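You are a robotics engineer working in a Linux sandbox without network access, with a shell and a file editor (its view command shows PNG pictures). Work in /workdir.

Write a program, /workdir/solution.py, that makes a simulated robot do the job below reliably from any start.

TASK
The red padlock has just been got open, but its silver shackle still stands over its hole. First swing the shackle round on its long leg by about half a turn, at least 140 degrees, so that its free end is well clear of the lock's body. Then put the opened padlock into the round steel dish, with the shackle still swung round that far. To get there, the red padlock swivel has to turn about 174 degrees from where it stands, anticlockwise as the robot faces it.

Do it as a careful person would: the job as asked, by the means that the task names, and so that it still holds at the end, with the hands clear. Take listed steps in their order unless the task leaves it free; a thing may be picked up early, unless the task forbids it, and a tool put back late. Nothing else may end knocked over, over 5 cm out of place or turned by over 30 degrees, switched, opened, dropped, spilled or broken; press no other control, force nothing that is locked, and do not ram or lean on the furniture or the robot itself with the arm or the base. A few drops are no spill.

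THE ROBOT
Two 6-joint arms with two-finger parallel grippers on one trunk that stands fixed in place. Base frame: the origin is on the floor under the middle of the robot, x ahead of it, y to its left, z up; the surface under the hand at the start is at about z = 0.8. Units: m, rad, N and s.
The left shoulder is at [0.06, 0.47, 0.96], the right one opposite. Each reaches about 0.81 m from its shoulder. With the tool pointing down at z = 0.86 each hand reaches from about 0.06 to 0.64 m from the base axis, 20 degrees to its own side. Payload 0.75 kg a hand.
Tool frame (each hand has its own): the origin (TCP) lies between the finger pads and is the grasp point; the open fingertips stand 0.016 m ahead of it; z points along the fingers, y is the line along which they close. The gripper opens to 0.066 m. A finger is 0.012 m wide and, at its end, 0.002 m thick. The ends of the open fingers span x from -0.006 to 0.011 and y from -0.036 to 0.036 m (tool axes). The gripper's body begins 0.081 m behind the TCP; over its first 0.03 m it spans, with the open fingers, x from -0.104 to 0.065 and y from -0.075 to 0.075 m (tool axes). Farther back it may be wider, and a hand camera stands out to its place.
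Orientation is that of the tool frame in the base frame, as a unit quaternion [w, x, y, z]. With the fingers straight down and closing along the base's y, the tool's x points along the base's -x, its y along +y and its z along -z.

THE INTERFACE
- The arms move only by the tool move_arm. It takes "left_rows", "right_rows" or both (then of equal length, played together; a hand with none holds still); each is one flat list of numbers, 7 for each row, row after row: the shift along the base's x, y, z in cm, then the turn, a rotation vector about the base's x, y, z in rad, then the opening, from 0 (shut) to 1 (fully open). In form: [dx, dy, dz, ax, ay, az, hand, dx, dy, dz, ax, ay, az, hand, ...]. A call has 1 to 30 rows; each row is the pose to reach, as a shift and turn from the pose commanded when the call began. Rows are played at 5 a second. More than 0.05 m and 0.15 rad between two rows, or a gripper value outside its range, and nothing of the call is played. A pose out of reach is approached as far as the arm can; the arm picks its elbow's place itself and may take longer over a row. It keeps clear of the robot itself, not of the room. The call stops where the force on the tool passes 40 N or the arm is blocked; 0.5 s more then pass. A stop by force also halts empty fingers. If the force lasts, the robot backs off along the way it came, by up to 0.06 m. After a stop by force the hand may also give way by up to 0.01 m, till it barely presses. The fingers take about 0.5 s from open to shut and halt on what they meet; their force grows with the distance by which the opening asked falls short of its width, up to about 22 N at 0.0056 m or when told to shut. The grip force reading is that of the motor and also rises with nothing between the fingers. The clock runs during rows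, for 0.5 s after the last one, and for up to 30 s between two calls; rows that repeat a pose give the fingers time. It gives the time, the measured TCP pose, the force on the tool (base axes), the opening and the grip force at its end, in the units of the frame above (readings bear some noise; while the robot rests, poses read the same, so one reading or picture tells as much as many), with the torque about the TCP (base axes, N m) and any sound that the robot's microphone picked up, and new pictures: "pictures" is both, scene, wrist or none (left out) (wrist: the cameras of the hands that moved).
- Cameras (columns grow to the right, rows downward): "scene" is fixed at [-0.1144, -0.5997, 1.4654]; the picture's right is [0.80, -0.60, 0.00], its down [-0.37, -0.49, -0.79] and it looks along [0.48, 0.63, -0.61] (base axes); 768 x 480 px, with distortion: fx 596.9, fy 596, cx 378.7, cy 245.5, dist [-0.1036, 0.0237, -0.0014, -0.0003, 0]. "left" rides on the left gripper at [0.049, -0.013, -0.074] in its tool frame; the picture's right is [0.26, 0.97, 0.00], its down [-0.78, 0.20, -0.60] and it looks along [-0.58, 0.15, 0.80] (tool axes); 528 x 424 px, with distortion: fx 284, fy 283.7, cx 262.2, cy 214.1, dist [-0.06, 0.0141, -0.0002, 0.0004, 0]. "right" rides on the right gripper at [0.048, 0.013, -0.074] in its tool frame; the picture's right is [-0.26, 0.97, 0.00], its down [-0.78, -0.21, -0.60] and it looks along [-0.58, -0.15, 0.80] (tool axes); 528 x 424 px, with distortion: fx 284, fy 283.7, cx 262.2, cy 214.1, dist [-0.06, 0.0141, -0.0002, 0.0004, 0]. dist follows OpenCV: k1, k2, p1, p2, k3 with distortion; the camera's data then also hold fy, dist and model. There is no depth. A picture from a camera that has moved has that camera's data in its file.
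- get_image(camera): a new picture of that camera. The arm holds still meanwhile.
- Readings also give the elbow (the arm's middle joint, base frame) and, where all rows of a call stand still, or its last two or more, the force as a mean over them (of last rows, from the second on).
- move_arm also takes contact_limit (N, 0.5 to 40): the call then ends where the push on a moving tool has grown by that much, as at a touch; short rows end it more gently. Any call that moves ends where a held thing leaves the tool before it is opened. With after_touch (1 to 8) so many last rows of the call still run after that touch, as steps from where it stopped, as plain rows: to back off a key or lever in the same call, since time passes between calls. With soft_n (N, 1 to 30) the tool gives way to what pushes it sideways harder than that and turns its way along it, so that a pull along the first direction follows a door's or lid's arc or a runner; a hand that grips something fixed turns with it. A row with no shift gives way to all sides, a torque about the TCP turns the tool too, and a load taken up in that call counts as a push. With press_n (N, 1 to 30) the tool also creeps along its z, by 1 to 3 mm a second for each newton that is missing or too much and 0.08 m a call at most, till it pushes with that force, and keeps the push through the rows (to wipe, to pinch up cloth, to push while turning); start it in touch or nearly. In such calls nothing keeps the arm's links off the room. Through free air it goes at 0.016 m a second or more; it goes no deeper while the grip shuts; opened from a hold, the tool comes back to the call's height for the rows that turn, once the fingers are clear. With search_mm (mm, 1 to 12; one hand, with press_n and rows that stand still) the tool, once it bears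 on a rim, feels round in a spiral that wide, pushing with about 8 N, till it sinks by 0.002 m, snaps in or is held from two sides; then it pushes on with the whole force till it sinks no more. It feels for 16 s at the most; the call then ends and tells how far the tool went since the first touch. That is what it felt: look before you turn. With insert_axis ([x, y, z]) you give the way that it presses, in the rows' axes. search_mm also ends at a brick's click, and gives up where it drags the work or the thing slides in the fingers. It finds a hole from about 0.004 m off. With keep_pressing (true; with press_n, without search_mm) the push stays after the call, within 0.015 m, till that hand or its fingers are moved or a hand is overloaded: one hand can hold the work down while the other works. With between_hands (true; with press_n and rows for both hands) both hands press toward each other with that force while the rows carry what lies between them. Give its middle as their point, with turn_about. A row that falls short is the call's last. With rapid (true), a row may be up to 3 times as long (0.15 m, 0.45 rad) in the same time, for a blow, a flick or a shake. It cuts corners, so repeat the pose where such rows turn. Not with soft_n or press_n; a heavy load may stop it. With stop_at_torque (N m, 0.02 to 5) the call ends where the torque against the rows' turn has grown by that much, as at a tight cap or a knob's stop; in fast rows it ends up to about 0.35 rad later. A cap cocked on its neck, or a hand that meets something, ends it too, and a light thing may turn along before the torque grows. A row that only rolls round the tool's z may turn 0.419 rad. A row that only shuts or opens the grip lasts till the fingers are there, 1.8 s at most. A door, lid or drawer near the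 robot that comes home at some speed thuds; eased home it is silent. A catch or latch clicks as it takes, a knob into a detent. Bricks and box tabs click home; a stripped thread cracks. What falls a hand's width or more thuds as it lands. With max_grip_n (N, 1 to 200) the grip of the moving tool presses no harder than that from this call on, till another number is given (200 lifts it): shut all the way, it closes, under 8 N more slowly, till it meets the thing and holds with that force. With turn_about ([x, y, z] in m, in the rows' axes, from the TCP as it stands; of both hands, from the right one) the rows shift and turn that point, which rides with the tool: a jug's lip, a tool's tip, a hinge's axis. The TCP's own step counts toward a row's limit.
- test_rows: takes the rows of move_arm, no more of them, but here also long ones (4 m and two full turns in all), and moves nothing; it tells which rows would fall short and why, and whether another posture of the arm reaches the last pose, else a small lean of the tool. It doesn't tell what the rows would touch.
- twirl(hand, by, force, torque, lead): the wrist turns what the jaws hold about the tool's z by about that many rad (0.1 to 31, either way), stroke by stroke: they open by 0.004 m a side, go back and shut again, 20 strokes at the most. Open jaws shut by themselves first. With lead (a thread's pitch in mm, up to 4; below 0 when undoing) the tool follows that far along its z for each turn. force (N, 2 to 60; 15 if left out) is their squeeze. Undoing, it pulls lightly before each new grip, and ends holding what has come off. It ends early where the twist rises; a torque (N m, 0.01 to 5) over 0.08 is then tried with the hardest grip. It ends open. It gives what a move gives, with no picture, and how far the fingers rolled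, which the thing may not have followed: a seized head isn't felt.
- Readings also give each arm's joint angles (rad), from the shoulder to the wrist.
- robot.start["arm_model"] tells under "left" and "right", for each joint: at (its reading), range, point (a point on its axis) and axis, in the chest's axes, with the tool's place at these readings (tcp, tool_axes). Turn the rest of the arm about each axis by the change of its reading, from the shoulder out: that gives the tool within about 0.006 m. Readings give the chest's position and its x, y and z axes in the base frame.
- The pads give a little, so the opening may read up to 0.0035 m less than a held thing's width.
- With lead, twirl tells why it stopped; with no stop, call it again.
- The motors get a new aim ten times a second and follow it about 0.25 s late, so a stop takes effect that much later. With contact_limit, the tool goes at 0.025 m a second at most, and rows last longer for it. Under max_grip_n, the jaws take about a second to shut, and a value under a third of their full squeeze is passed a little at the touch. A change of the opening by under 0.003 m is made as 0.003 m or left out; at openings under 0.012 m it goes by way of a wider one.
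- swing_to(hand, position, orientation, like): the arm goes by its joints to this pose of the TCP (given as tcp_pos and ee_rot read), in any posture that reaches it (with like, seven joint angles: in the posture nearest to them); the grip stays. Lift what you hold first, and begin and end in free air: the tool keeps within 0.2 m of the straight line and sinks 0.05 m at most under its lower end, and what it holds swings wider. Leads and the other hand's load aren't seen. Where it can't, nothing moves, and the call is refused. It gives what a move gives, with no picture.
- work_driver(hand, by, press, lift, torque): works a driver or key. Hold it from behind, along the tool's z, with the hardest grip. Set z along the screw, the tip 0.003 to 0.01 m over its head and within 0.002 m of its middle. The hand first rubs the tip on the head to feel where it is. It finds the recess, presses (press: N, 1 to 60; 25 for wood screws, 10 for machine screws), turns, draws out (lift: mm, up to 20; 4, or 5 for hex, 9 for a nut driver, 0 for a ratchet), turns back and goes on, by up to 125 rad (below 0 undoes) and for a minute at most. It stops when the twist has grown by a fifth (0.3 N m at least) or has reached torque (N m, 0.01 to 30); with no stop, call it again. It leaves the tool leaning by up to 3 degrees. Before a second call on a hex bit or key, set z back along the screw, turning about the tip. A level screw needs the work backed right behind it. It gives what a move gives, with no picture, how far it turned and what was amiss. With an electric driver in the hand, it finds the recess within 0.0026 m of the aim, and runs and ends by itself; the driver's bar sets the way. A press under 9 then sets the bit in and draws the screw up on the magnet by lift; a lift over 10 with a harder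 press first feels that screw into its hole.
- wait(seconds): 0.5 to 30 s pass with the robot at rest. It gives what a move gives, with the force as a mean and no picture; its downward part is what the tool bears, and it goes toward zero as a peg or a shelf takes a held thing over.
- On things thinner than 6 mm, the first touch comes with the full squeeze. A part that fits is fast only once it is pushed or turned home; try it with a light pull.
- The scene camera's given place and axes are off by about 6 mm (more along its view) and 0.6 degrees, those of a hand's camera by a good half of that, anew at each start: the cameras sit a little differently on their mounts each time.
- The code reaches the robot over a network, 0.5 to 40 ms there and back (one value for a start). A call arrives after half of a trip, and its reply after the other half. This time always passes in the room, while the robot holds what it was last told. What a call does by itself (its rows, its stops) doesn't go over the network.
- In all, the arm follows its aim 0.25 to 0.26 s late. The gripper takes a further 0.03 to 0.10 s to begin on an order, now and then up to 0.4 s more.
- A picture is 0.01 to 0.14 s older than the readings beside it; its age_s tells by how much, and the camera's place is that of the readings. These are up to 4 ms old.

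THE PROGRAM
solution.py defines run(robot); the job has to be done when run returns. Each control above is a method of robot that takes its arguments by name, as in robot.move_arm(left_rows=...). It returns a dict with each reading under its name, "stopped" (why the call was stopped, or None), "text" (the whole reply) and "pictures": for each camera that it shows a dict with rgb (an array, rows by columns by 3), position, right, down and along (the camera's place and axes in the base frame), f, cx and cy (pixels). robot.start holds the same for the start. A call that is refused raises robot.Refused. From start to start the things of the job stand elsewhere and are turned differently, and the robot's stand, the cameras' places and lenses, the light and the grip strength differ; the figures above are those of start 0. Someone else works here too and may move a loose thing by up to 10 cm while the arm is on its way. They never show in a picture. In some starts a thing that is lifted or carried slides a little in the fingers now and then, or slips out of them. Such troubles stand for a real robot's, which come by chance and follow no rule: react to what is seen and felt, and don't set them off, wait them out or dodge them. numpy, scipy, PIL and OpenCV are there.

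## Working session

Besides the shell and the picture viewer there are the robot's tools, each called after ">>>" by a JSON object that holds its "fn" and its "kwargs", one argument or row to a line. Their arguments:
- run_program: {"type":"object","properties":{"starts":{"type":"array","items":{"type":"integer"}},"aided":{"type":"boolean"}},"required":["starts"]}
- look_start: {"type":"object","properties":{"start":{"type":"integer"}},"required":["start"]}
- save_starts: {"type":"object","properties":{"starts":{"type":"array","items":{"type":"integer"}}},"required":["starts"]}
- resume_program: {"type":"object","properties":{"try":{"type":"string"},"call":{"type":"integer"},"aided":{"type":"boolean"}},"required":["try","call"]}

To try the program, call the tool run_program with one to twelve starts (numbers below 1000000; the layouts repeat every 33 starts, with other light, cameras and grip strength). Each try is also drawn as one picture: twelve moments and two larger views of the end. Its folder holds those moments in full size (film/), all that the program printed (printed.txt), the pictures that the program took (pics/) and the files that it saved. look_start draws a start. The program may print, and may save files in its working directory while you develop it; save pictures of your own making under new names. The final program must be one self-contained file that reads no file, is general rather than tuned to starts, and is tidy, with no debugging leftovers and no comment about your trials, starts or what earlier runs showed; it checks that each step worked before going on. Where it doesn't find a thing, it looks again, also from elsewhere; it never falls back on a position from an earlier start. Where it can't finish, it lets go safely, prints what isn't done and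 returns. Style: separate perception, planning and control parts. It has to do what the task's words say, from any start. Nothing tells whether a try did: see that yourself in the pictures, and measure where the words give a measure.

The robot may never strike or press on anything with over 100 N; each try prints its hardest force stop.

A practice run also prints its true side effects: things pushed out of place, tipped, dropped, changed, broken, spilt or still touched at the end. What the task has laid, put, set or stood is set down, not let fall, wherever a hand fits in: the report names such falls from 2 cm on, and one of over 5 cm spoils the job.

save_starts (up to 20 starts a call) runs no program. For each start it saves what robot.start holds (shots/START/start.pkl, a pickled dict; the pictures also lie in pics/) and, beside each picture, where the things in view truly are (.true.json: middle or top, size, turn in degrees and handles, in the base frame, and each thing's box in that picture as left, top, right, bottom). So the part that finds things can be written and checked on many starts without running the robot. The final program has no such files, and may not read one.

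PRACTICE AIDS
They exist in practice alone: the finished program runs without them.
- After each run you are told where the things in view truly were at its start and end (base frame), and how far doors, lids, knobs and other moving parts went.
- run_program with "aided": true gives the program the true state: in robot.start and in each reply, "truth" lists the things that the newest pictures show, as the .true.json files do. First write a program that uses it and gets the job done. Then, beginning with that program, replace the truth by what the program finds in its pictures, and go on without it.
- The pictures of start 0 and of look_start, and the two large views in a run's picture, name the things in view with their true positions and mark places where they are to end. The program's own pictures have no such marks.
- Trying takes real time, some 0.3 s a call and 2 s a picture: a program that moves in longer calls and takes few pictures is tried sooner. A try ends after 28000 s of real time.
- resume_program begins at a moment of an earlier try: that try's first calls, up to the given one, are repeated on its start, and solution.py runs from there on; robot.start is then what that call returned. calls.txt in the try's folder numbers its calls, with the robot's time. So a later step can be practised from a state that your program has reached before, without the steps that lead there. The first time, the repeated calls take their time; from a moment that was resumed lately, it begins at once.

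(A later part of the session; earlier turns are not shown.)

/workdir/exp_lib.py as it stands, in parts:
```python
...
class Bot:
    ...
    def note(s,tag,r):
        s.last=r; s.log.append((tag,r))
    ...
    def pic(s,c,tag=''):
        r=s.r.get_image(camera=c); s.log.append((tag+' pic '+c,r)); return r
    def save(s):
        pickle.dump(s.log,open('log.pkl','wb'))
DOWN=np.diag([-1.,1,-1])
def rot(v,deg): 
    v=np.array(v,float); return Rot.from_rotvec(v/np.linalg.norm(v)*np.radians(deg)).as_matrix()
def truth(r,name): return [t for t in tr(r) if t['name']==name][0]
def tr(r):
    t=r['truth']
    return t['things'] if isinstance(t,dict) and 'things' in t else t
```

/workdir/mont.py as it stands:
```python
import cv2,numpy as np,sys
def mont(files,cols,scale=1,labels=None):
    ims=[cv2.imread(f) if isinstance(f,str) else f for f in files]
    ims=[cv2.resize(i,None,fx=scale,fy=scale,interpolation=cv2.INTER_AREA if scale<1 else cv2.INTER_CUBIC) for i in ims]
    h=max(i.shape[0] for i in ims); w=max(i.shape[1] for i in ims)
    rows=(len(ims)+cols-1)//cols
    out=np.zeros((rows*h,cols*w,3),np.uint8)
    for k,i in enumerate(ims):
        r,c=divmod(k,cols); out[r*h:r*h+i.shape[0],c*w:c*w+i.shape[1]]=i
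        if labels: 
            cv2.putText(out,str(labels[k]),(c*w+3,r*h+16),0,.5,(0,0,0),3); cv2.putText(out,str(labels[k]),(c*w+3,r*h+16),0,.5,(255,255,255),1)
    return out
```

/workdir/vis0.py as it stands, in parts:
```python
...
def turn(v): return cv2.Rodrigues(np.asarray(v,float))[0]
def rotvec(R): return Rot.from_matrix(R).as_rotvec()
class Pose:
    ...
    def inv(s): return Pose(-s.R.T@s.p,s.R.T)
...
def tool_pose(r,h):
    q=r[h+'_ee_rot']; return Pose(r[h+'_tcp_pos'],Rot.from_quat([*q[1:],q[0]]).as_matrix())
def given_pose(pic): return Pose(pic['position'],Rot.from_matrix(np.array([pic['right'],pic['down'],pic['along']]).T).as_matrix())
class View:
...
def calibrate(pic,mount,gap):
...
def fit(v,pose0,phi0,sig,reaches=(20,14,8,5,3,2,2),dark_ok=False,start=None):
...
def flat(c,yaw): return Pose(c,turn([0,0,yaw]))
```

```bash
cd /workdir
cat > ctl0.py <<'E'
class Chain:
    def __init__(s,start,h):
        m=start['arm_model'][h]; s.use=[i for i,a in enumerate(m['axis']) if np.linalg.norm(a)>.5]
        c=np.array(start['chest position']); s.at=np.array(m['at'])[s.use]; s.rng=np.array(m['range'])[s.use]; s.pt=np.array(m['point'])[s.use]+c
        s.ax=np.array(m['axis'])[s.use]; s.ax/=np.linalg.norm(s.ax,axis=1)[:,None]
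        s.tool=Pose(np.array(m['tcp'])+c,Rot.from_matrix(np.array(m['tool_axes']).T).as_matrix())
    def fk(s,q,jac=False):
        R=np.eye(3);t=np.zeros(3);A=[];P=[]
        for a,p,d in zip(s.ax,s.pt,q-s.at):
            A.append(R@a);P.append(R@p+t); Q=turn(a*d); t=t+R@(p-Q@p); R=R@Q
        T=Pose(t,R)@s.tool
        return (T,np.c_[np.cross(A,T.p-np.array(P)),.2*np.array(A)].T) if jac else T
    def ik(s,T,q):
        for _ in range(60):
            N,J=s.fk(q,True); e=np.r_[T.p-N.p,.2*cv2.Rodrigues(T.R@N.R.T)[0][:,0]]
            if np.linalg.norm(e)<5e-5: return q
            d=J.T@np.linalg.solve(J@J.T+2e-5*np.eye(6),e); q=np.clip(q+d*min(1,.3/np.abs(d).max()),s.rng[:,0],s.rng[:,1])
        return None
def between(A,B,t): return Pose(A.p+t*(B.p-A.p),turn(t*rotvec(B.R@A.R.T))@A.R)
class Hand:
    def __init__(s,bot,h):
        s.bot=bot; s.h=h; st=bot.last; s.chain=Chain(st,h); s.aim=s.q.copy(); s.grip=1.
        s.x=np.c_[np.zeros(6),[.003,.016,.011,.004,.004,.004]]; s.P=np.array([np.diag([.006,.5*w])**2 for w in s.x[:,1]])
        m=s.pose.inv()@given_pose(st['pictures'][h]); s.mount,x,q=calibrate(st['pictures'][h],m,s.gap)
    pose=property(lambda s:tool_pose(s.bot.last,s.h))
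    q=property(lambda s:np.array(s.bot.last[s.h+'_joint angles'])[s.chain.use])
    gap=property(lambda s:s.bot.last[s.h+'_finger_gap'])
    def follow(s,path,grip=None,hold=1,tag='',**k):
        if grip is not None: s.grip=grip
        q0=q=s.q; aim=s.aim.copy(); base=s.chain.fk(aim); off=s.chain.fk(q0).p-s.pose.p; rows=[]; way=np.zeros(6); run=np.zeros(6)
        for T in path:
            n=s.chain.ik(Pose(T.p+off,T.R),q); d=n-q; mv=np.abs(d)>.0015; sg=np.sign(d)
            run=np.where(mv,np.where(sg==way,run,0)+np.abs(d),run); way=np.where(mv,sg,way)
            aim=np.where(mv,n-s.x[:,0]+sg*s.x[:,1],aim); q=np.where(mv,n,q); C=s.chain.fk(aim)
            rows.append([*(100*(C.p-base.p)),*rotvec(C.R@base.R.T),s.grip])
        rows+=rows[-1:]*hold
        r=s.bot.r.move_arm(**{s.h+'_rows':[float(x) for row in rows for x in row]},**k); s.bot.note(tag,r)
        q1=s.q
        if r['stopped']: s.aim=q1.copy(); s.P[:,0,0]+=.005**2
        else:
            s.aim=aim; e=q1-aim; size=np.linalg.norm(q1-q0)
            for j in range(6):
                s.P[j]+=np.diag([.0005**2+(.012*size)**2,.0003**2+(.006*size)**2])
                lo,hi=s.x[j,0]-s.x[j,1],s.x[j,0]+s.x[j,1]; w=way[j] if (run[j]>.02 or (q1[j]-q0[j])*way[j]>.0015) else 1 if e[j]<lo else -1 if e[j]>hi else 0
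                if w:
                    H=np.array([1,-w]); K=s.P[j]@H/(H@s.P[j]@H+.0012**2); s.x[j]+=K*(e[j]-H@s.x[j]); s.P[j]-=np.outer(K,H@s.P[j]); s.x[j,1]=max(s.x[j,1],.001)
        T=path[-1]; N=s.pose
        print(tag,s.h,'t',r['t'],'p',N.p,'err',((N.p-T.p)*1000).round(1),np.degrees(rotvec(N.R@T.R.T)).round(1),'F',r[s.h+'_ft_force'],'gap',s.gap,r['stopped'] or '')
        return r
    def go(s,T,step=.02,**k):
        A=s.pose; n=int(min(24,max(1,np.ceil(max(np.linalg.norm(T.p-A.p)/step,np.linalg.norm(rotvec(T.R@A.R.T))/.1)))))
        return s.follow([between(A,T,(i+1)/n) for i in range(n)],**k)
    def squeeze(s,grip,tag='',**k):
        s.grip=grip; r=s.bot.r.move_arm(**{s.h+'_rows':[0,0,0,0,0,0,grip]*5},**k); s.bot.note(tag,r); print(tag,s.h,'p',s.pose.p,'gap',s.gap,r[s.h+'_gripper_force']); return r
    def see(s,guess,phi=0,**k):
        tool=s.pose; v=View(s.bot.last['pictures'][s.h],tool@s.mount)
        p,phi,i=fit(v,guess,phi,[.02]*3+[.1]*3+[.5],**k); rel=tool.inv()@p
        print('   fit',p.p,'phi %.1f b %.2f w %.2f'%(np.degrees(phi),i['body'],i['wire']),'in tool',(rel.p*1000).round(1),rel.R[:,0].round(2),rel.R[:,1].round(2))
        return p
E
cat > exp2.py <<'E'
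def frame(az,tilt): return rot([0,0,1],az)@rot([0,1,0],-tilt)@DOWN
def run(robot):
    b=Bot(robot)
    try: go(b,robot)
    finally: b.save()
def show(r):
    for t in tr(r):
        if t['name'].startswith('red') and 'key' not in t['name']: print('    ',t['centre'],t.get('yaw'),t.get('tilt'),t.get('now'))
def up(T,z): return Pose(T.p+[0,0,z],T.R)
def pick(H,L,tilt,sgn):
    G=Pose([-.002,0,0],rot([0,0,1],180 if sgn>0 else 0)@frame(0,tilt))
    G.p=G.p-G.R@[.002,0,.016]+[0,0,-.0075+.005*np.sin(np.radians(abs(tilt)))]
    for dz in [0.07,0.025,0.022]:
        T=L@G; H.go(Pose(T.p-T.R[:,2]*dz,T.R),grip=1,tag='app',pictures='wrist'); L=H.see(L)
    for k in range(2):
        H.go(L@G,tag='down',step=.008,pictures='wrist'); L=H.see(L,reaches=(5,3,2))
    T=H.pose; H.squeeze(0,tag='close',pictures='wrist'); L=H.see(L,reaches=(10,5,3,2)); rel=H.pose.inv()@L
    H.go(up(T,.025),tag='lift',step=.008,pictures='wrist'); L=H.see(H.pose@rel,reaches=(10,5,3,2))
    return T,H.pose.inv()@L
def go(b,robot):
    l,r=Hand(b,'left'),Hand(b,'right')
    t=truth(robot.start,'red padlock'); c=np.array(t['centre'])
    r.go(Pose([0.33,-0.25,1.05],DOWN),tag='away')
    T,rel=pick(l,flat(c,np.radians(t['yaw']-90)),15,1)
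    if l.gap<.03: return
    T2=Pose(c+rot([0,0,1],-90)@(T.p-c),rot([0,0,1],-90)@T.R)
    show(l.go(up(T2,.02),tag='turn',pictures='both')); l.see(l.pose@rel,reaches=(10,5,3,2))
    l.go(T2,tag='down',step=0.006)
    l.squeeze(1,tag='open',pictures='wrist')
    l.go(Pose(T2.p+[0,.03,.08],T2.R),tag='up',pictures='wrist')
    x=l.go(Pose(T2.p+[0,.16,.13],frame(-90,45)),grip=0,tag='up',pictures='both'); show(x)
    t=truth(x,'red padlock'); c=np.array(t['centre'])
    R=frame(90,30); r.go(Pose(c-R[:,2]*.14,R),tag='app')
    T,rel=pick(r,flat(c,np.radians(t['yaw']-90)),30,-1)
    if r.gap<.03: return
    show(r.go(Pose([.39,.07,.87],frame(90,55)),tag='tilt',pictures='both')); L=r.see(r.pose@rel,reaches=(10,5,3,2))
    for d in [.15,.10]:
        l.go(Pose(L.p+L.R[:,0]*d,frame(-90,65)),tag='papp',pictures='both'); l.see(L,dark_ok=True)
    print(l.x*1000,r.x*1000)
E
cat exp_lib.py vis0.py ctl0.py exp2.py > solution.py
```

```text
(no output)
```

>>> {"fn": "run_program", "kwargs": {
  "starts": [1],
  "aided": true
}}

```text
start 1: the program ran to its end; ended at 43 s after 24 calls; force stops 0; side effects: spare padlock is still touched; picture: runs/007_start1/film.png
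truly, at the start (base frame, m): red padlock middle [0.389, 0.1, 0.808], turned -90.0 degrees; steel parts dish middle [0.287, -0.091, 0.821], turned -163.0 degrees; red padlock key middle [0.407, 0.1, 0.808], turned -90.0 degrees; red padlock shackle middle [0.354, 0.101, 0.807], slid to 0.008 (shut 0.0, open 0.008); twenty-two millimetre spanner middle [0.488, -0.139, 0.804], turned -88.0 degrees; blue padlock middle [0.612, 0.142, 0.809], turned -65.0 degrees; blue padlock key middle [0.631, 0.15, 0.809], turned -65.0 degrees; vice jaw middle [0.57, 0.52, 0.87], slid to -0.0 (shut 0.0, open 0.08); small padlock shackle middle [0.646, -0.232, 0.844], slid to 0.0001 (shut 0.0, open 0.008); small padlock middle [0.646, -0.232, 0.816], turned 145.0 degrees; twenty-four millimetre spanner middle [0.496, -0.415, 0.805], turned 91.0 degrees; vice screw bar middle [0.57, 0.595, 0.846], turned to -0.0 degrees (shut 0.0, open 200.0); seventeen millimetre spanner middle [0.721, -0.143, 0.803], turned -109.0 degrees
truly, at the end (base frame, m): red padlock middle [0.386, 0.075, 0.858], turned -177.0 degrees; steel parts dish middle [0.287, -0.091, 0.821], turned -163.0 degrees; red padlock cylinder middle [0.387, 0.068, 0.855], turned to -0.0 degrees (shut 0.0, open 75.0); red padlock key middle [0.387, 0.058, 0.851], turned -177.0 degrees; red padlock shackle middle [0.385, 0.108, 0.87], slid to 0.008 (shut 0.0, open 0.008); twenty-two millimetre spanner middle [0.488, -0.139, 0.804], turned -88.0 degrees; vice jaw middle [0.57, 0.52, 0.87], slid to -0.0 (shut 0.0, open 0.08); small padlock shackle middle [0.646, -0.232, 0.844], slid to 0.0001 (shut 0.0, open 0.008); small padlock middle [0.646, -0.232, 0.816], turned 145.0 degrees; seventeen millimetre spanner middle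 [0.721, -0.143, 0.803], turned -109.0 degrees
truly, parts that move: red padlock shackle slides from 0 (shut) to 8 (open) mm: 8 at the start, 8 to 8 on the way, 8 at the end; vice jaw slides from 0 (shut) to 80 (open) mm: -0 at the start, -0 to -0 on the way, -0 at the end; small padlock shackle slides from 0 (shut) to 8 (open) mm: 0.1 at the start, 0.1 to 0.1 on the way, 0.1 at the end; vice screw bar turns from 0 (shut) to 200 (open) degrees: -0 at the start, -0 to -0 on the way, -0 at the end; blue padlock shackle slides from 0 (shut) to 9 (open) mm: 0.1 at the start, 0.1 to 0.1 on the way, 0.1 at the end; red padlock cylinder turns from 0 (shut) to 75 (open) degrees: -0 at the start, -0 to -0 on the way, -0 at the end
.0659 
   fit [0.3842 0.1078 0.8076] phi 0.2 b 0.81 w 0.85 in tool [-4.5 -2.9 83.9] [-0.87 -0.07  0.5 ] [-0.08  1.    0.  ]
app right t 31.5 p [0.3841 0.0869 0.8393] err [ 0.3 -0.1  0.2] [ 0.4 -0.2  0.2] F [-13.7, -21.6, 1.5] gap 0.0659 
   fit [0.385  0.1076 0.8087] phi 0.6 b 0.69 w 0.75 in tool [-2.4 -0.5 36.9] [-0.86 -0.01  0.51] [-0.02  1.   -0.01]
app right t 32.5 p [0.3846 0.0862 0.8365] err [-0.5 -2.1 -1.1] [-0.4  0.1  0.1] F [-17.2, -23.2, -0.4] gap 0.0659 
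   fit [0.385  0.1075 0.8088] phi 0.6 b 0.67 w 0.75 in tool [-4.9 -0.3 34.6] [-0.87  0.    0.49] [0.01 1.   0.01]
down right t 33.8 p [0.3852 0.0981 0.8209] err [ 0.4 -1.1  2.3] [ 0.2 -0.   0. ] F [-15.9, -24.2, 4.5] gap 0.0659 
   fit [0.3852 0.1072 0.8089] phi 1.1 b 0.63 w 0.65 in tool [-1.8  0.1 15. ] [-0.86 -0.    0.5 ] [-0.  1.  0.]
down right t 34.7 p [0.3853 0.0985 0.8209] err [ 0.3 -0.4  2.2] [ 0.2 -0.1  0.1] F [-8.1, -16.3, 5.8] gap 0.0659 
   fit [0.3852 0.1072 0.8089] phi 1.5 b 0.60 w 0.65 in tool [-1.4  0.2 14.7] [-0.86 -0.01  0.51] [-0.01  1.    0.  ]
close right p [0.3831 0.1016 0.8207] gap 0.037 32.7
   fit [0.3839 0.1088 0.8079] phi -5.2 b 0.37 w 0.60 in tool [ 0.1 -0.8 14.7] [-0.89  0.01  0.45] [ 0.    1.   -0.01]
lift right t 38.0 p [0.3842 0.0966 0.8278] err [ -1.1  -1.9 -18.1] [-1.5  0.8 -0.3] F [-1.8, -1.7, -9.5] gap 0.037 
   fit [0.3847 0.1039 0.8153] phi 0.2 b 0.41 w 0.60 in tool [-0.4 -0.6 14.5] [-0.87 -0.02  0.49] [-0.01  1.    0.01]
tilt right t 39.7 p [0.387  0.0672 0.8697] err [-3.  -2.8 -0.3] [-0.9  0.3  1. ] F [12.9, 16.8, -7.1] gap 0.037 
     [0.386, 0.075, 0.857] -177.0 67 None
     [0.387, 0.068, 0.854] None None -0.0
     [0.385, 0.108, 0.87] None None 0.008
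   fit [0.3872 0.0792 0.8617] phi 0.0 b 0.30 w 0.00 in tool [-0.6 -0.4 14.4] [-0.87 -0.01  0.5 ] [-0.01  1.    0.  ]
papp left t 41.3 p [0.3858 0.2167 0.9195] err [-1.   0.5 -3.3] [ 0.8  0.1 -0. ] F [3.6, -0.4, 5.3] gap 0.0 
   fit [0.3934 0.0143 0.8364] phi 0.0 b 0.11 w 0.00 in tool [-13.4   7.9 218.4] [ 0.24 -0.02 -0.97] [ 0.09 -0.99  0.04]
papp left t 42.6 p [0.3858 0.1723 0.9024] err [-1.1  1.8 -0.1] [ 0.3  0.4 -0.1] F [-10.2, 5.8, 4.3] gap 0.0 
   fit [0.3923 0.0148 0.8431] phi 36.0 b 0.73 w 0.20 in tool [-13.6   7.2 167.7] [ 0.17  0.26 -0.95] [ 0.16 -0.96 -0.23]
[[-4.1432  3.9575]
 [ 8.3893 16.7865]
 [-2.5278  9.0175]
 [-7.5108 10.3587]
 [18.4529  4.084 ]
 [ 9.1545 11.6003]] [[-10.4547   2.6692]
 [ 14.5395  29.6739]
 [  0.5518  12.5151]
 [ -2.9926  11.6712]
 [ 31.5325   5.0983]
 [  1.1938  11.2935]]
```

```bash
cd /workdir; head -24 runs/007_start1/printed.txt | cut -c1-170; python -c "
from mont import *
import glob
f=sorted(glob.glob('runs/007_start1/pics/*.png'))[-8:]
cv2.imwrite('v/a.png',mont([cv2.resize(cv2.imread(x),(528,424)) if 'scene' not in x else cv2.resize(cv2.imread(x)[150:480,250:660],(528,424)) for x in f],4,.85,[x[-14:] for x in f]))"
```

```text
away right t 2.5 p [ 0.331  -0.2516  1.0526] err [ 1.  -1.6  2.6] [ 0.2 -0.  -0. ] F [12.4, 10.9, 5.1] gap 0.0659 
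app left t 5.4 p [0.3686 0.1025 0.883 ] err [-2.1  2.5 -2.4] [ 0.6 -0.4 -0.3] F [-8.6, 14.5, 0.6] gap 0.0659 
   fit [0.3881 0.0933 0.8087] phi -15.2 b 0.70 w 0.80 in tool [ 0.8 -9.9 76.7] [ 0.95  0.03 -0.32] [ 0.03 -1.   -0.02]
app left t 6.8 p [0.3839 0.0922 0.8418] err [ 0.6 -1.3 -1.2] [-0.4 -0.1  0.1] F [-12.6, 14.4, 0.9] gap 0.0659 
   fit [0.3887 0.0943 0.8081] phi -3.6 b 0.71 w 1.00 in tool [ 2.5  2.5 33.9] [ 0.97 -0.   -0.23] [-0.   -1.   -0.01]
app left t 7.7 p [0.379  0.1006 0.8317] err [-4.4  5.6 -7.5] [0.8 1.  0.3] F [11.9, -15.6, -4.9] gap 0.0659 
   fit [0.388  0.0942 0.8085] phi -6.6 b 0.76 w 1.00 in tool [-3.8 -6.1 24.7] [ 0.97  0.01 -0.24] [ 0.01 -1.   -0.01]
down left t 9.1 p [0.3864 0.0953 0.8195] err [-1.6  0.9  1.3] [ 0.1  0.4 -0.1] F [-13.0, 14.5, 6.9] gap 0.0657 
   fit [0.3882 0.0947 0.8084] phi -10.0 b 0.71 w 1.00 in tool [ 0.8 -0.3 11.2] [ 0.97 -0.01 -0.26] [-0.01 -1.    0.  ]
down left t 10.0 p [0.3882 0.0931 0.8194] err [-0.1 -1.8  1.3] [ 0.  -0.2 -0.5] F [-14.2, 16.0, 7.4] gap 0.0657 
   fit [0.3883 0.0947 0.8083] phi -12.2 b 0.67 w 1.00 in tool [ 2.6  1.8 10.7] [ 0.96 -0.01 -0.27] [-0.01 -1.    0.01]
close left p [0.3898 0.0924 0.8193] gap 0.037 32.5
   fit [0.3891 0.0927 0.8077] phi -5.7 b 0.46 w 1.00 in tool [ 3.5  0.5 11.1] [ 0.97 -0.   -0.24] [-0. -1. -0.]
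lift left t 13.2 p [0.3899 0.0942 0.8397] err [ 1.7  1.1 -4.7] [0.2 0.  0.6] F [-0.9, 0.2, -10.9] gap 0.037 
   fit [0.3891 0.0945 0.8284] phi -9.5 b 0.54 w 1.00 in tool [ 3.4  0.4 10.8] [ 0.97 -0.   -0.26] [-0. -1.  0.]
turn left t 17.2 p [0.382  0.1005 0.8378] err [-0.1 -0.3 -1.6] [-0.3  2.2 -0.3] F [-14.7, 12.4, -0.2] gap 0.037 
     [0.382, 0.107, 0.824] 178.0 93 None
     [0.384, 0.142, 0.822] None None 0.008
   fit [0.3816 0.0999 0.8235] phi -24.3 b 0.39 w 0.75 in tool [ 2.9  0.4 14. ] [ 0.97 -0.   -0.25] [-0.02 -1.   -0.08]
down left t 18.7 p [0.3846 0.0991 0.8233] err [ 2.5 -1.7  3.9] [-0.7 -0.1 -0.3] F [4.2, -1.9, 7.5] gap 0.037 
open left p [0.385  0.0989 0.8233] gap 0.0659 0.0
up left t 22.6 p [0.3837 0.131  0.902 ] err [1.6 0.2 2.6] [-0.  -0.4  0.3] F [12.8, -13.4, -2.9] gap 0.0659 
up left t 24.7 p [0.3796 0.26   0.9508] err [-2.5 -0.8  1.4] [0.3 0.4 0. ] F [14.9, -4.6, -3.6] gap 0.0 
     [0.385, 0.105, 0.808] 179.0 90 None
```

View /workdir/v/a.png

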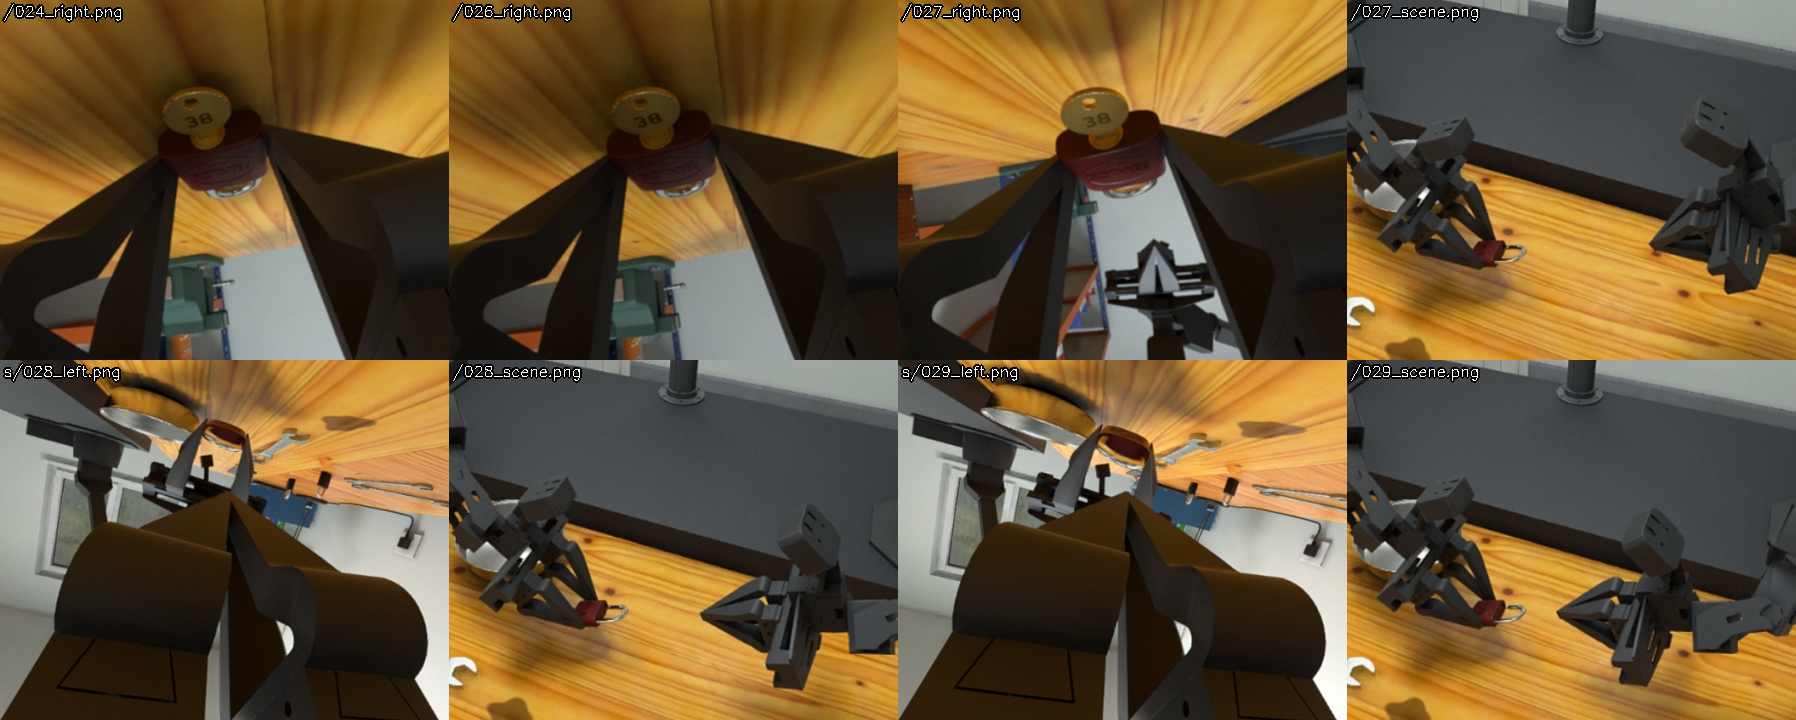

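```bash
cd /workdir
python - <<'E'
s=open('exp2.py').read()
s=s[:s.index('def go(b,robot)')]+'''
def go(b,robot):
    l,r=Hand(b,'left'),Hand(b,'right')
    t=truth(robot.start,'red padlock'); c=np.array(t['centre'])
    r.go(Pose([0.36,-0.22,1.02],frame(90,45)),tag='away',grip=0)
    T,rel=pick(l,flat(c,np.radians(t['yaw']-90)),15,1)
    if l.gap<.03: return
    L=Pose([.39,.06,.855],rot([0,0,1],-90)@rot([0,1,0],-40))
    show(l.go(L@rel.inv(),tag='turn',pictures='both')); L=l.see(l.pose@rel,reaches=(10,5,3,2)); rel=l.pose.inv()@L
    R=L.R@np.array([[0,0,-1],[0,-1,0],[-1,0,0.]])
    def P(x,deg,rad=.024):
        a=np.radians(deg); return Pose(L@np.array([x,-.0125+rad*np.cos(a),rad*np.sin(a)])-R@[.002,0,.016],R)
    r.go(P(.09,-65),tag='papp',pictures='both'); r.go(P(.075,-65),tag='papp',pictures='both')
    r.follow([P(.075,a) for a in range(-50,146,15)],tag='reh',pictures='wrist'); r.follow([P(.075,a) for a in range(130,-66,-15)],tag='reh',pictures='wrist')
    L2=r.see(L,dark_ok=True,reaches=(20,14,8,5,3))
    r.go(P(.032,-65),tag='in',step=.008,pictures='both'); b.pic('left')
    for a0 in [-65,-20,25,70,115]:
        show(r.follow([P(.032,a0+d) for d in range(5,46 if a0<100 else 31,5)],tag='push',pictures='both')); b.pic('left')
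    r.go(P(.075,145),tag='out',pictures='both'); b.pic('left')
    print(l.x*1000,r.x*1000)
'''
open('exp2.py','w').write(s)
E
cat exp_lib.py vis0.py ctl0.py exp2.py > solution.py
```

```text
(no output)
```

>>> {"fn": "run_program", "kwargs": {
  "starts": [5],
  "aided": true
}}

```text
start 5: the program ran to its end; ended at 46 s after 27 calls; force stops 0; side effects: spare padlock is still touched; picture: runs/008_start5/film.png
truly, at the start (base frame, m): red padlock middle [0.389, 0.1, 0.808], turned -90.0 degrees; steel parts dish middle [0.366, -0.222, 0.821], turned -95.0 degrees; red padlock shackle middle [0.354, 0.101, 0.807], slid to 0.008 (shut 0.0, open 0.008); red padlock key middle [0.407, 0.1, 0.808], turned -90.0 degrees; blue padlock shackle middle [0.582, 0.129, 0.809], slid to 0.0001 (shut 0.0, open 0.009); twenty-two millimetre spanner middle [0.488, -0.139, 0.804], turned -88.0 degrees; blue padlock middle [0.612, 0.142, 0.809], turned -65.0 degrees; blue padlock key middle [0.631, 0.15, 0.809], turned -65.0 degrees
truly, at the end (base frame, m): red padlock middle [0.387, 0.059, 0.854], turned -5.0 degrees; steel parts dish middle [0.366, -0.222, 0.821], turned -95.0 degrees; red padlock key middle [0.389, 0.074, 0.844], turned -5.0 degrees; red padlock shackle middle [0.358, 0.033, 0.874], slid to 0.008 (shut 0.0, open 0.008); blue padlock shackle middle [0.582, 0.129, 0.809], slid to 0.0001 (shut 0.0, open 0.009); twenty-two millimetre spanner middle [0.488, -0.139, 0.804], turned -88.0 degrees; blue padlock middle [0.612, 0.142, 0.809], turned -65.0 degrees
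truly, parts that move: red padlock shackle slides from 0 (shut) to 8 (open) mm: 8 at the start, 8 to 8 on the way, 8 at the end; blue padlock shackle slides from 0 (shut) to 9 (open) mm: 0.1 at the start, 0.1 to 0.1 on the way, 0.1 at the end; small padlock shackle slides from 0 (shut) to 8 (open) mm: 0.1 at the start, 0.1 to 0.1 on the way, 0.1 at the end
79] err [-0.1 -0.6 -3.9] [ 0.1  0.1 -0.1] F [2.0, -0.2, -10.3] gap 0.0371 
   fit [0.3885 0.1032 0.8272] phi -6.4 b 0.59 w 1.00 in tool [ 2.8  0.4 10.3] [ 0.97 -0.   -0.25] [-0. -1.  0.]
turn left t 18.9 p [0.3909 0.0679 0.8612] err [ 0.5  0.9 -1.9] [ 1.4 -0.   0.4] F [14.5, -14.0, -5.4] gap 0.0371 
     [0.386, 0.058, 0.849] -5.0 57 None
     [0.382, 0.028, 0.868] None None 0.008
   fit [0.3906 0.0611 0.8532] phi -9.9 b 0.71 w 0.40 in tool [ 2.9  0.3 10.1] [ 0.97 -0.01 -0.25] [-0.   -1.    0.01]
papp right t 22.1 p [ 0.3899 -0.0342  0.9082] err [ 1.  -0.3  4.1] [-0.3 -0.6  0.4] F [-9.5, -10.2, 3.6] gap 0.0 
papp right t 23.1 p [ 0.3884 -0.0225  0.8937] err [-0.4 -0.3 -1.1] [-0.1  0.2 -0.1] F [-9.7, -11.2, 4.0] gap 0.0 
reh right t 26.6 p [ 0.3589 -0.0003  0.9159] err [-0.3 -0.2 -6.8] [-0.3  0.6 -0.1] F [13.8, 11.4, -4.8] gap 0.0 
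reh right t 30.2 p [ 0.389  -0.0232  0.8936] err [ 0.2 -1.  -1.2] [-0.   0.1  0.1] F [14.4, 11.4, -5.5] gap 0.0 
   fit [0.3837 0.1417 0.8367] phi -6.9 b 0.31 w 0.40 in tool [-58.9   3.9 164.2] [ 0.32 -0.03 -0.95] [ 0.18 -0.98  0.09]
in right t 32.2 p [0.3878 0.0114 0.866 ] err [-0.7  0.1 -1.8] [-0.4  0.4 -0.2] F [-10.3, -11.6, 4.5] gap 0.0 
push right t 34.8 p [0.4007 0.02   0.8784] err [-0.3  0.2  0.1] [-0.3 -0.4  0.2] F [-13.0, -12.0, 1.8] gap 0.0 
     [0.387, 0.059, 0.852] -5.0 56 None
     [0.382, 0.033, 0.876] None None 0.008
push right t 37.4 p [0.3999 0.0344 0.8958] err [-0.4  3.1  3.2] [0.7 0.  0.3] F [11.0, 9.5, -5.6] gap 0.0 
     [0.387, 0.059, 0.852] -5.0 56 None
     [0.379, 0.035, 0.879] None None 0.008
push right t 40.0 p [0.3856 0.0381 0.901 ] err [-1.2 -0.9 -1.4] [-0.2  0.  -0.2] F [14.3, 14.4, -4.5] gap 0.0 
     [0.386, 0.059, 0.853] -5.0 56 None
     [0.371, 0.037, 0.882] None None 0.008
push right t 42.7 p [0.3687 0.0387 0.9033] err [0.3 0.2 1.4] [ 0.1 -0.1  0.1] F [13.4, 13.5, -4.9] gap 0.0 
     [0.387, 0.059, 0.853] -5.0 56 None
     [0.361, 0.036, 0.879] None None 0.008
push right t 44.7 p [0.359  0.033  0.8959] err [ 0.1 -0.4  0.2] [ 0.1 -0.1  0.1] F [13.7, 13.3, -5.7] gap 0.0 
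     [0.387, 0.059, 0.853] -5.0 56 None
     [0.358, 0.033, 0.874] None None 0.008
out right t 46.1 p [0.3602 0.0005 0.9242] err [1.  0.6 1.5] [ 0.1 -0.3 -0.1] F [10.0, 12.8, -5.6] gap 0.0 
[[  6.1451   4.354 ]
 [  5.2133  24.5605]
 [  7.2866  10.6991]
 [-29.3561  12.3862]
 [  4.8015   8.4683]
 [ 30.5585   1.    ]] [[-8.5544  2.6798]
 [14.5332 19.3859]
 [-4.7275  4.2222]
 [-2.2001  2.1879]
 [31.7867  2.9757]
 [-0.8771  1.8468]]
```

```bash
cd /workdir; python -c "
from mont import *
import glob
g=lambda c:sorted(glob.glob(f'runs/008_start5/pics/*{c}.png'))
f=g('left')[-7:];f=[f[0],f[2],f[4],f[6]]
r=g('right');r=[r[1],r[4],r[-4],r[-1]]
s=g('scene')[-7:];s=[s[0],s[2],s[4],s[6]]
f=f+r+s
cv2.imwrite('v/a.png',mont([cv2.imread(x) if 'scene' not in x else cv2.resize(cv2.imread(x)[170:420,300:610],(528,424)) for x in f],4,.85,[x[-14:] for x in f]))"
```

```text
(no output)
```

View /workdir/v/a.png

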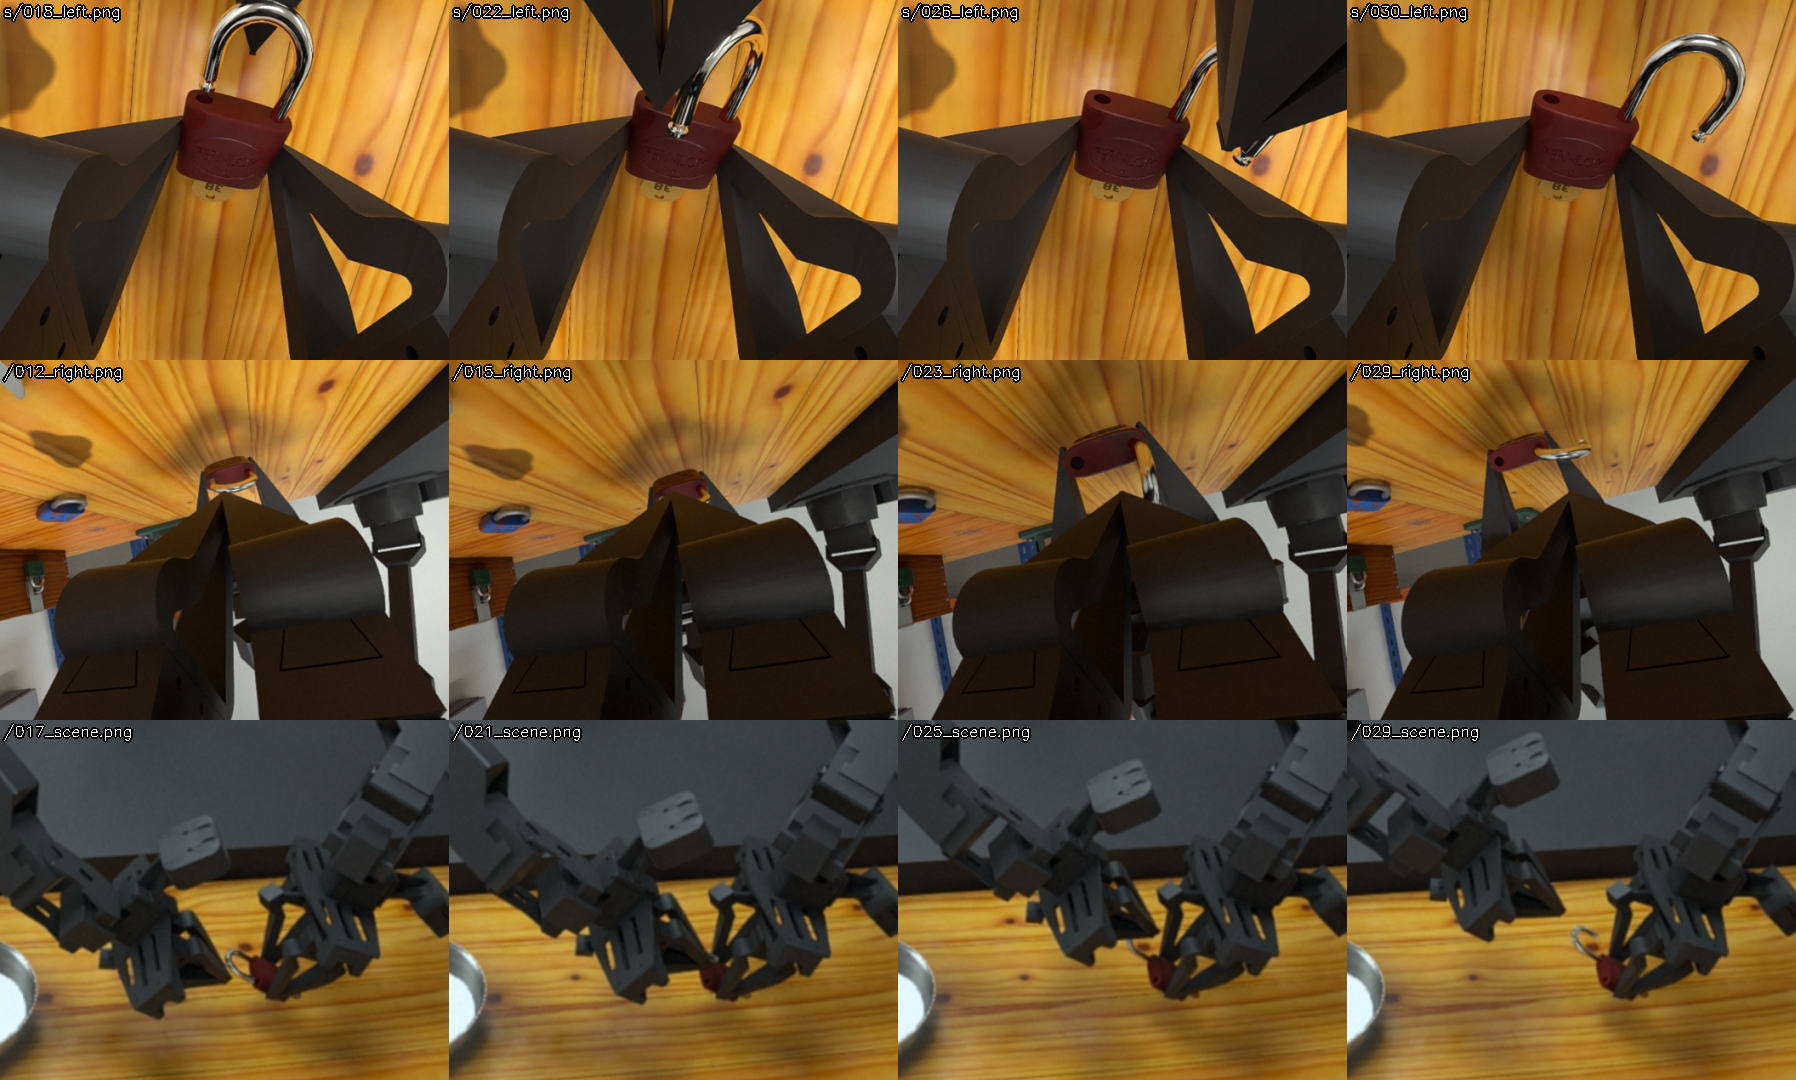

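```bash
cd /workdir
python - <<'E'
s=open('exp2.py').read()
s=s[:s.index("    r.go(P(.032,-65)")]+'''
    def look():
        x=b.pic('left'); b.last=dict(b.last,pictures=x['pictures'])
    if robot.start['right_tcp_pos'][1]>-.15:
        r.go(P(.032,-65),tag='in',step=.008)
        r.follow([P(.032,a) for a in range(-55,146,10)],tag='push'); look()
        for a0 in [145,165,185,205]:
            show(r.follow([P(.032,a0+d) for d in range(5,21,5)],tag='push',pictures='both')); look()
        r.go(P(.075,225),tag='out',pictures='both'); look()
    else:
        r.go(P(.075,60),tag='in'); r.go(P(.032,60),tag='in',step=.008); look()
        for a0 in [60,35,10,-15,-40]:
            show(r.follow([P(.032,a0-d) for d in range(5,26,5)],tag='push',pictures='both')); look()
        r.go(P(.075,-65),tag='out',pictures='both'); look()
'''
open('exp4.py','w').write(s)
E
cat exp_lib.py vis0.py ctl0.py exp4.py > solution.py
```

```text
(no output)
```

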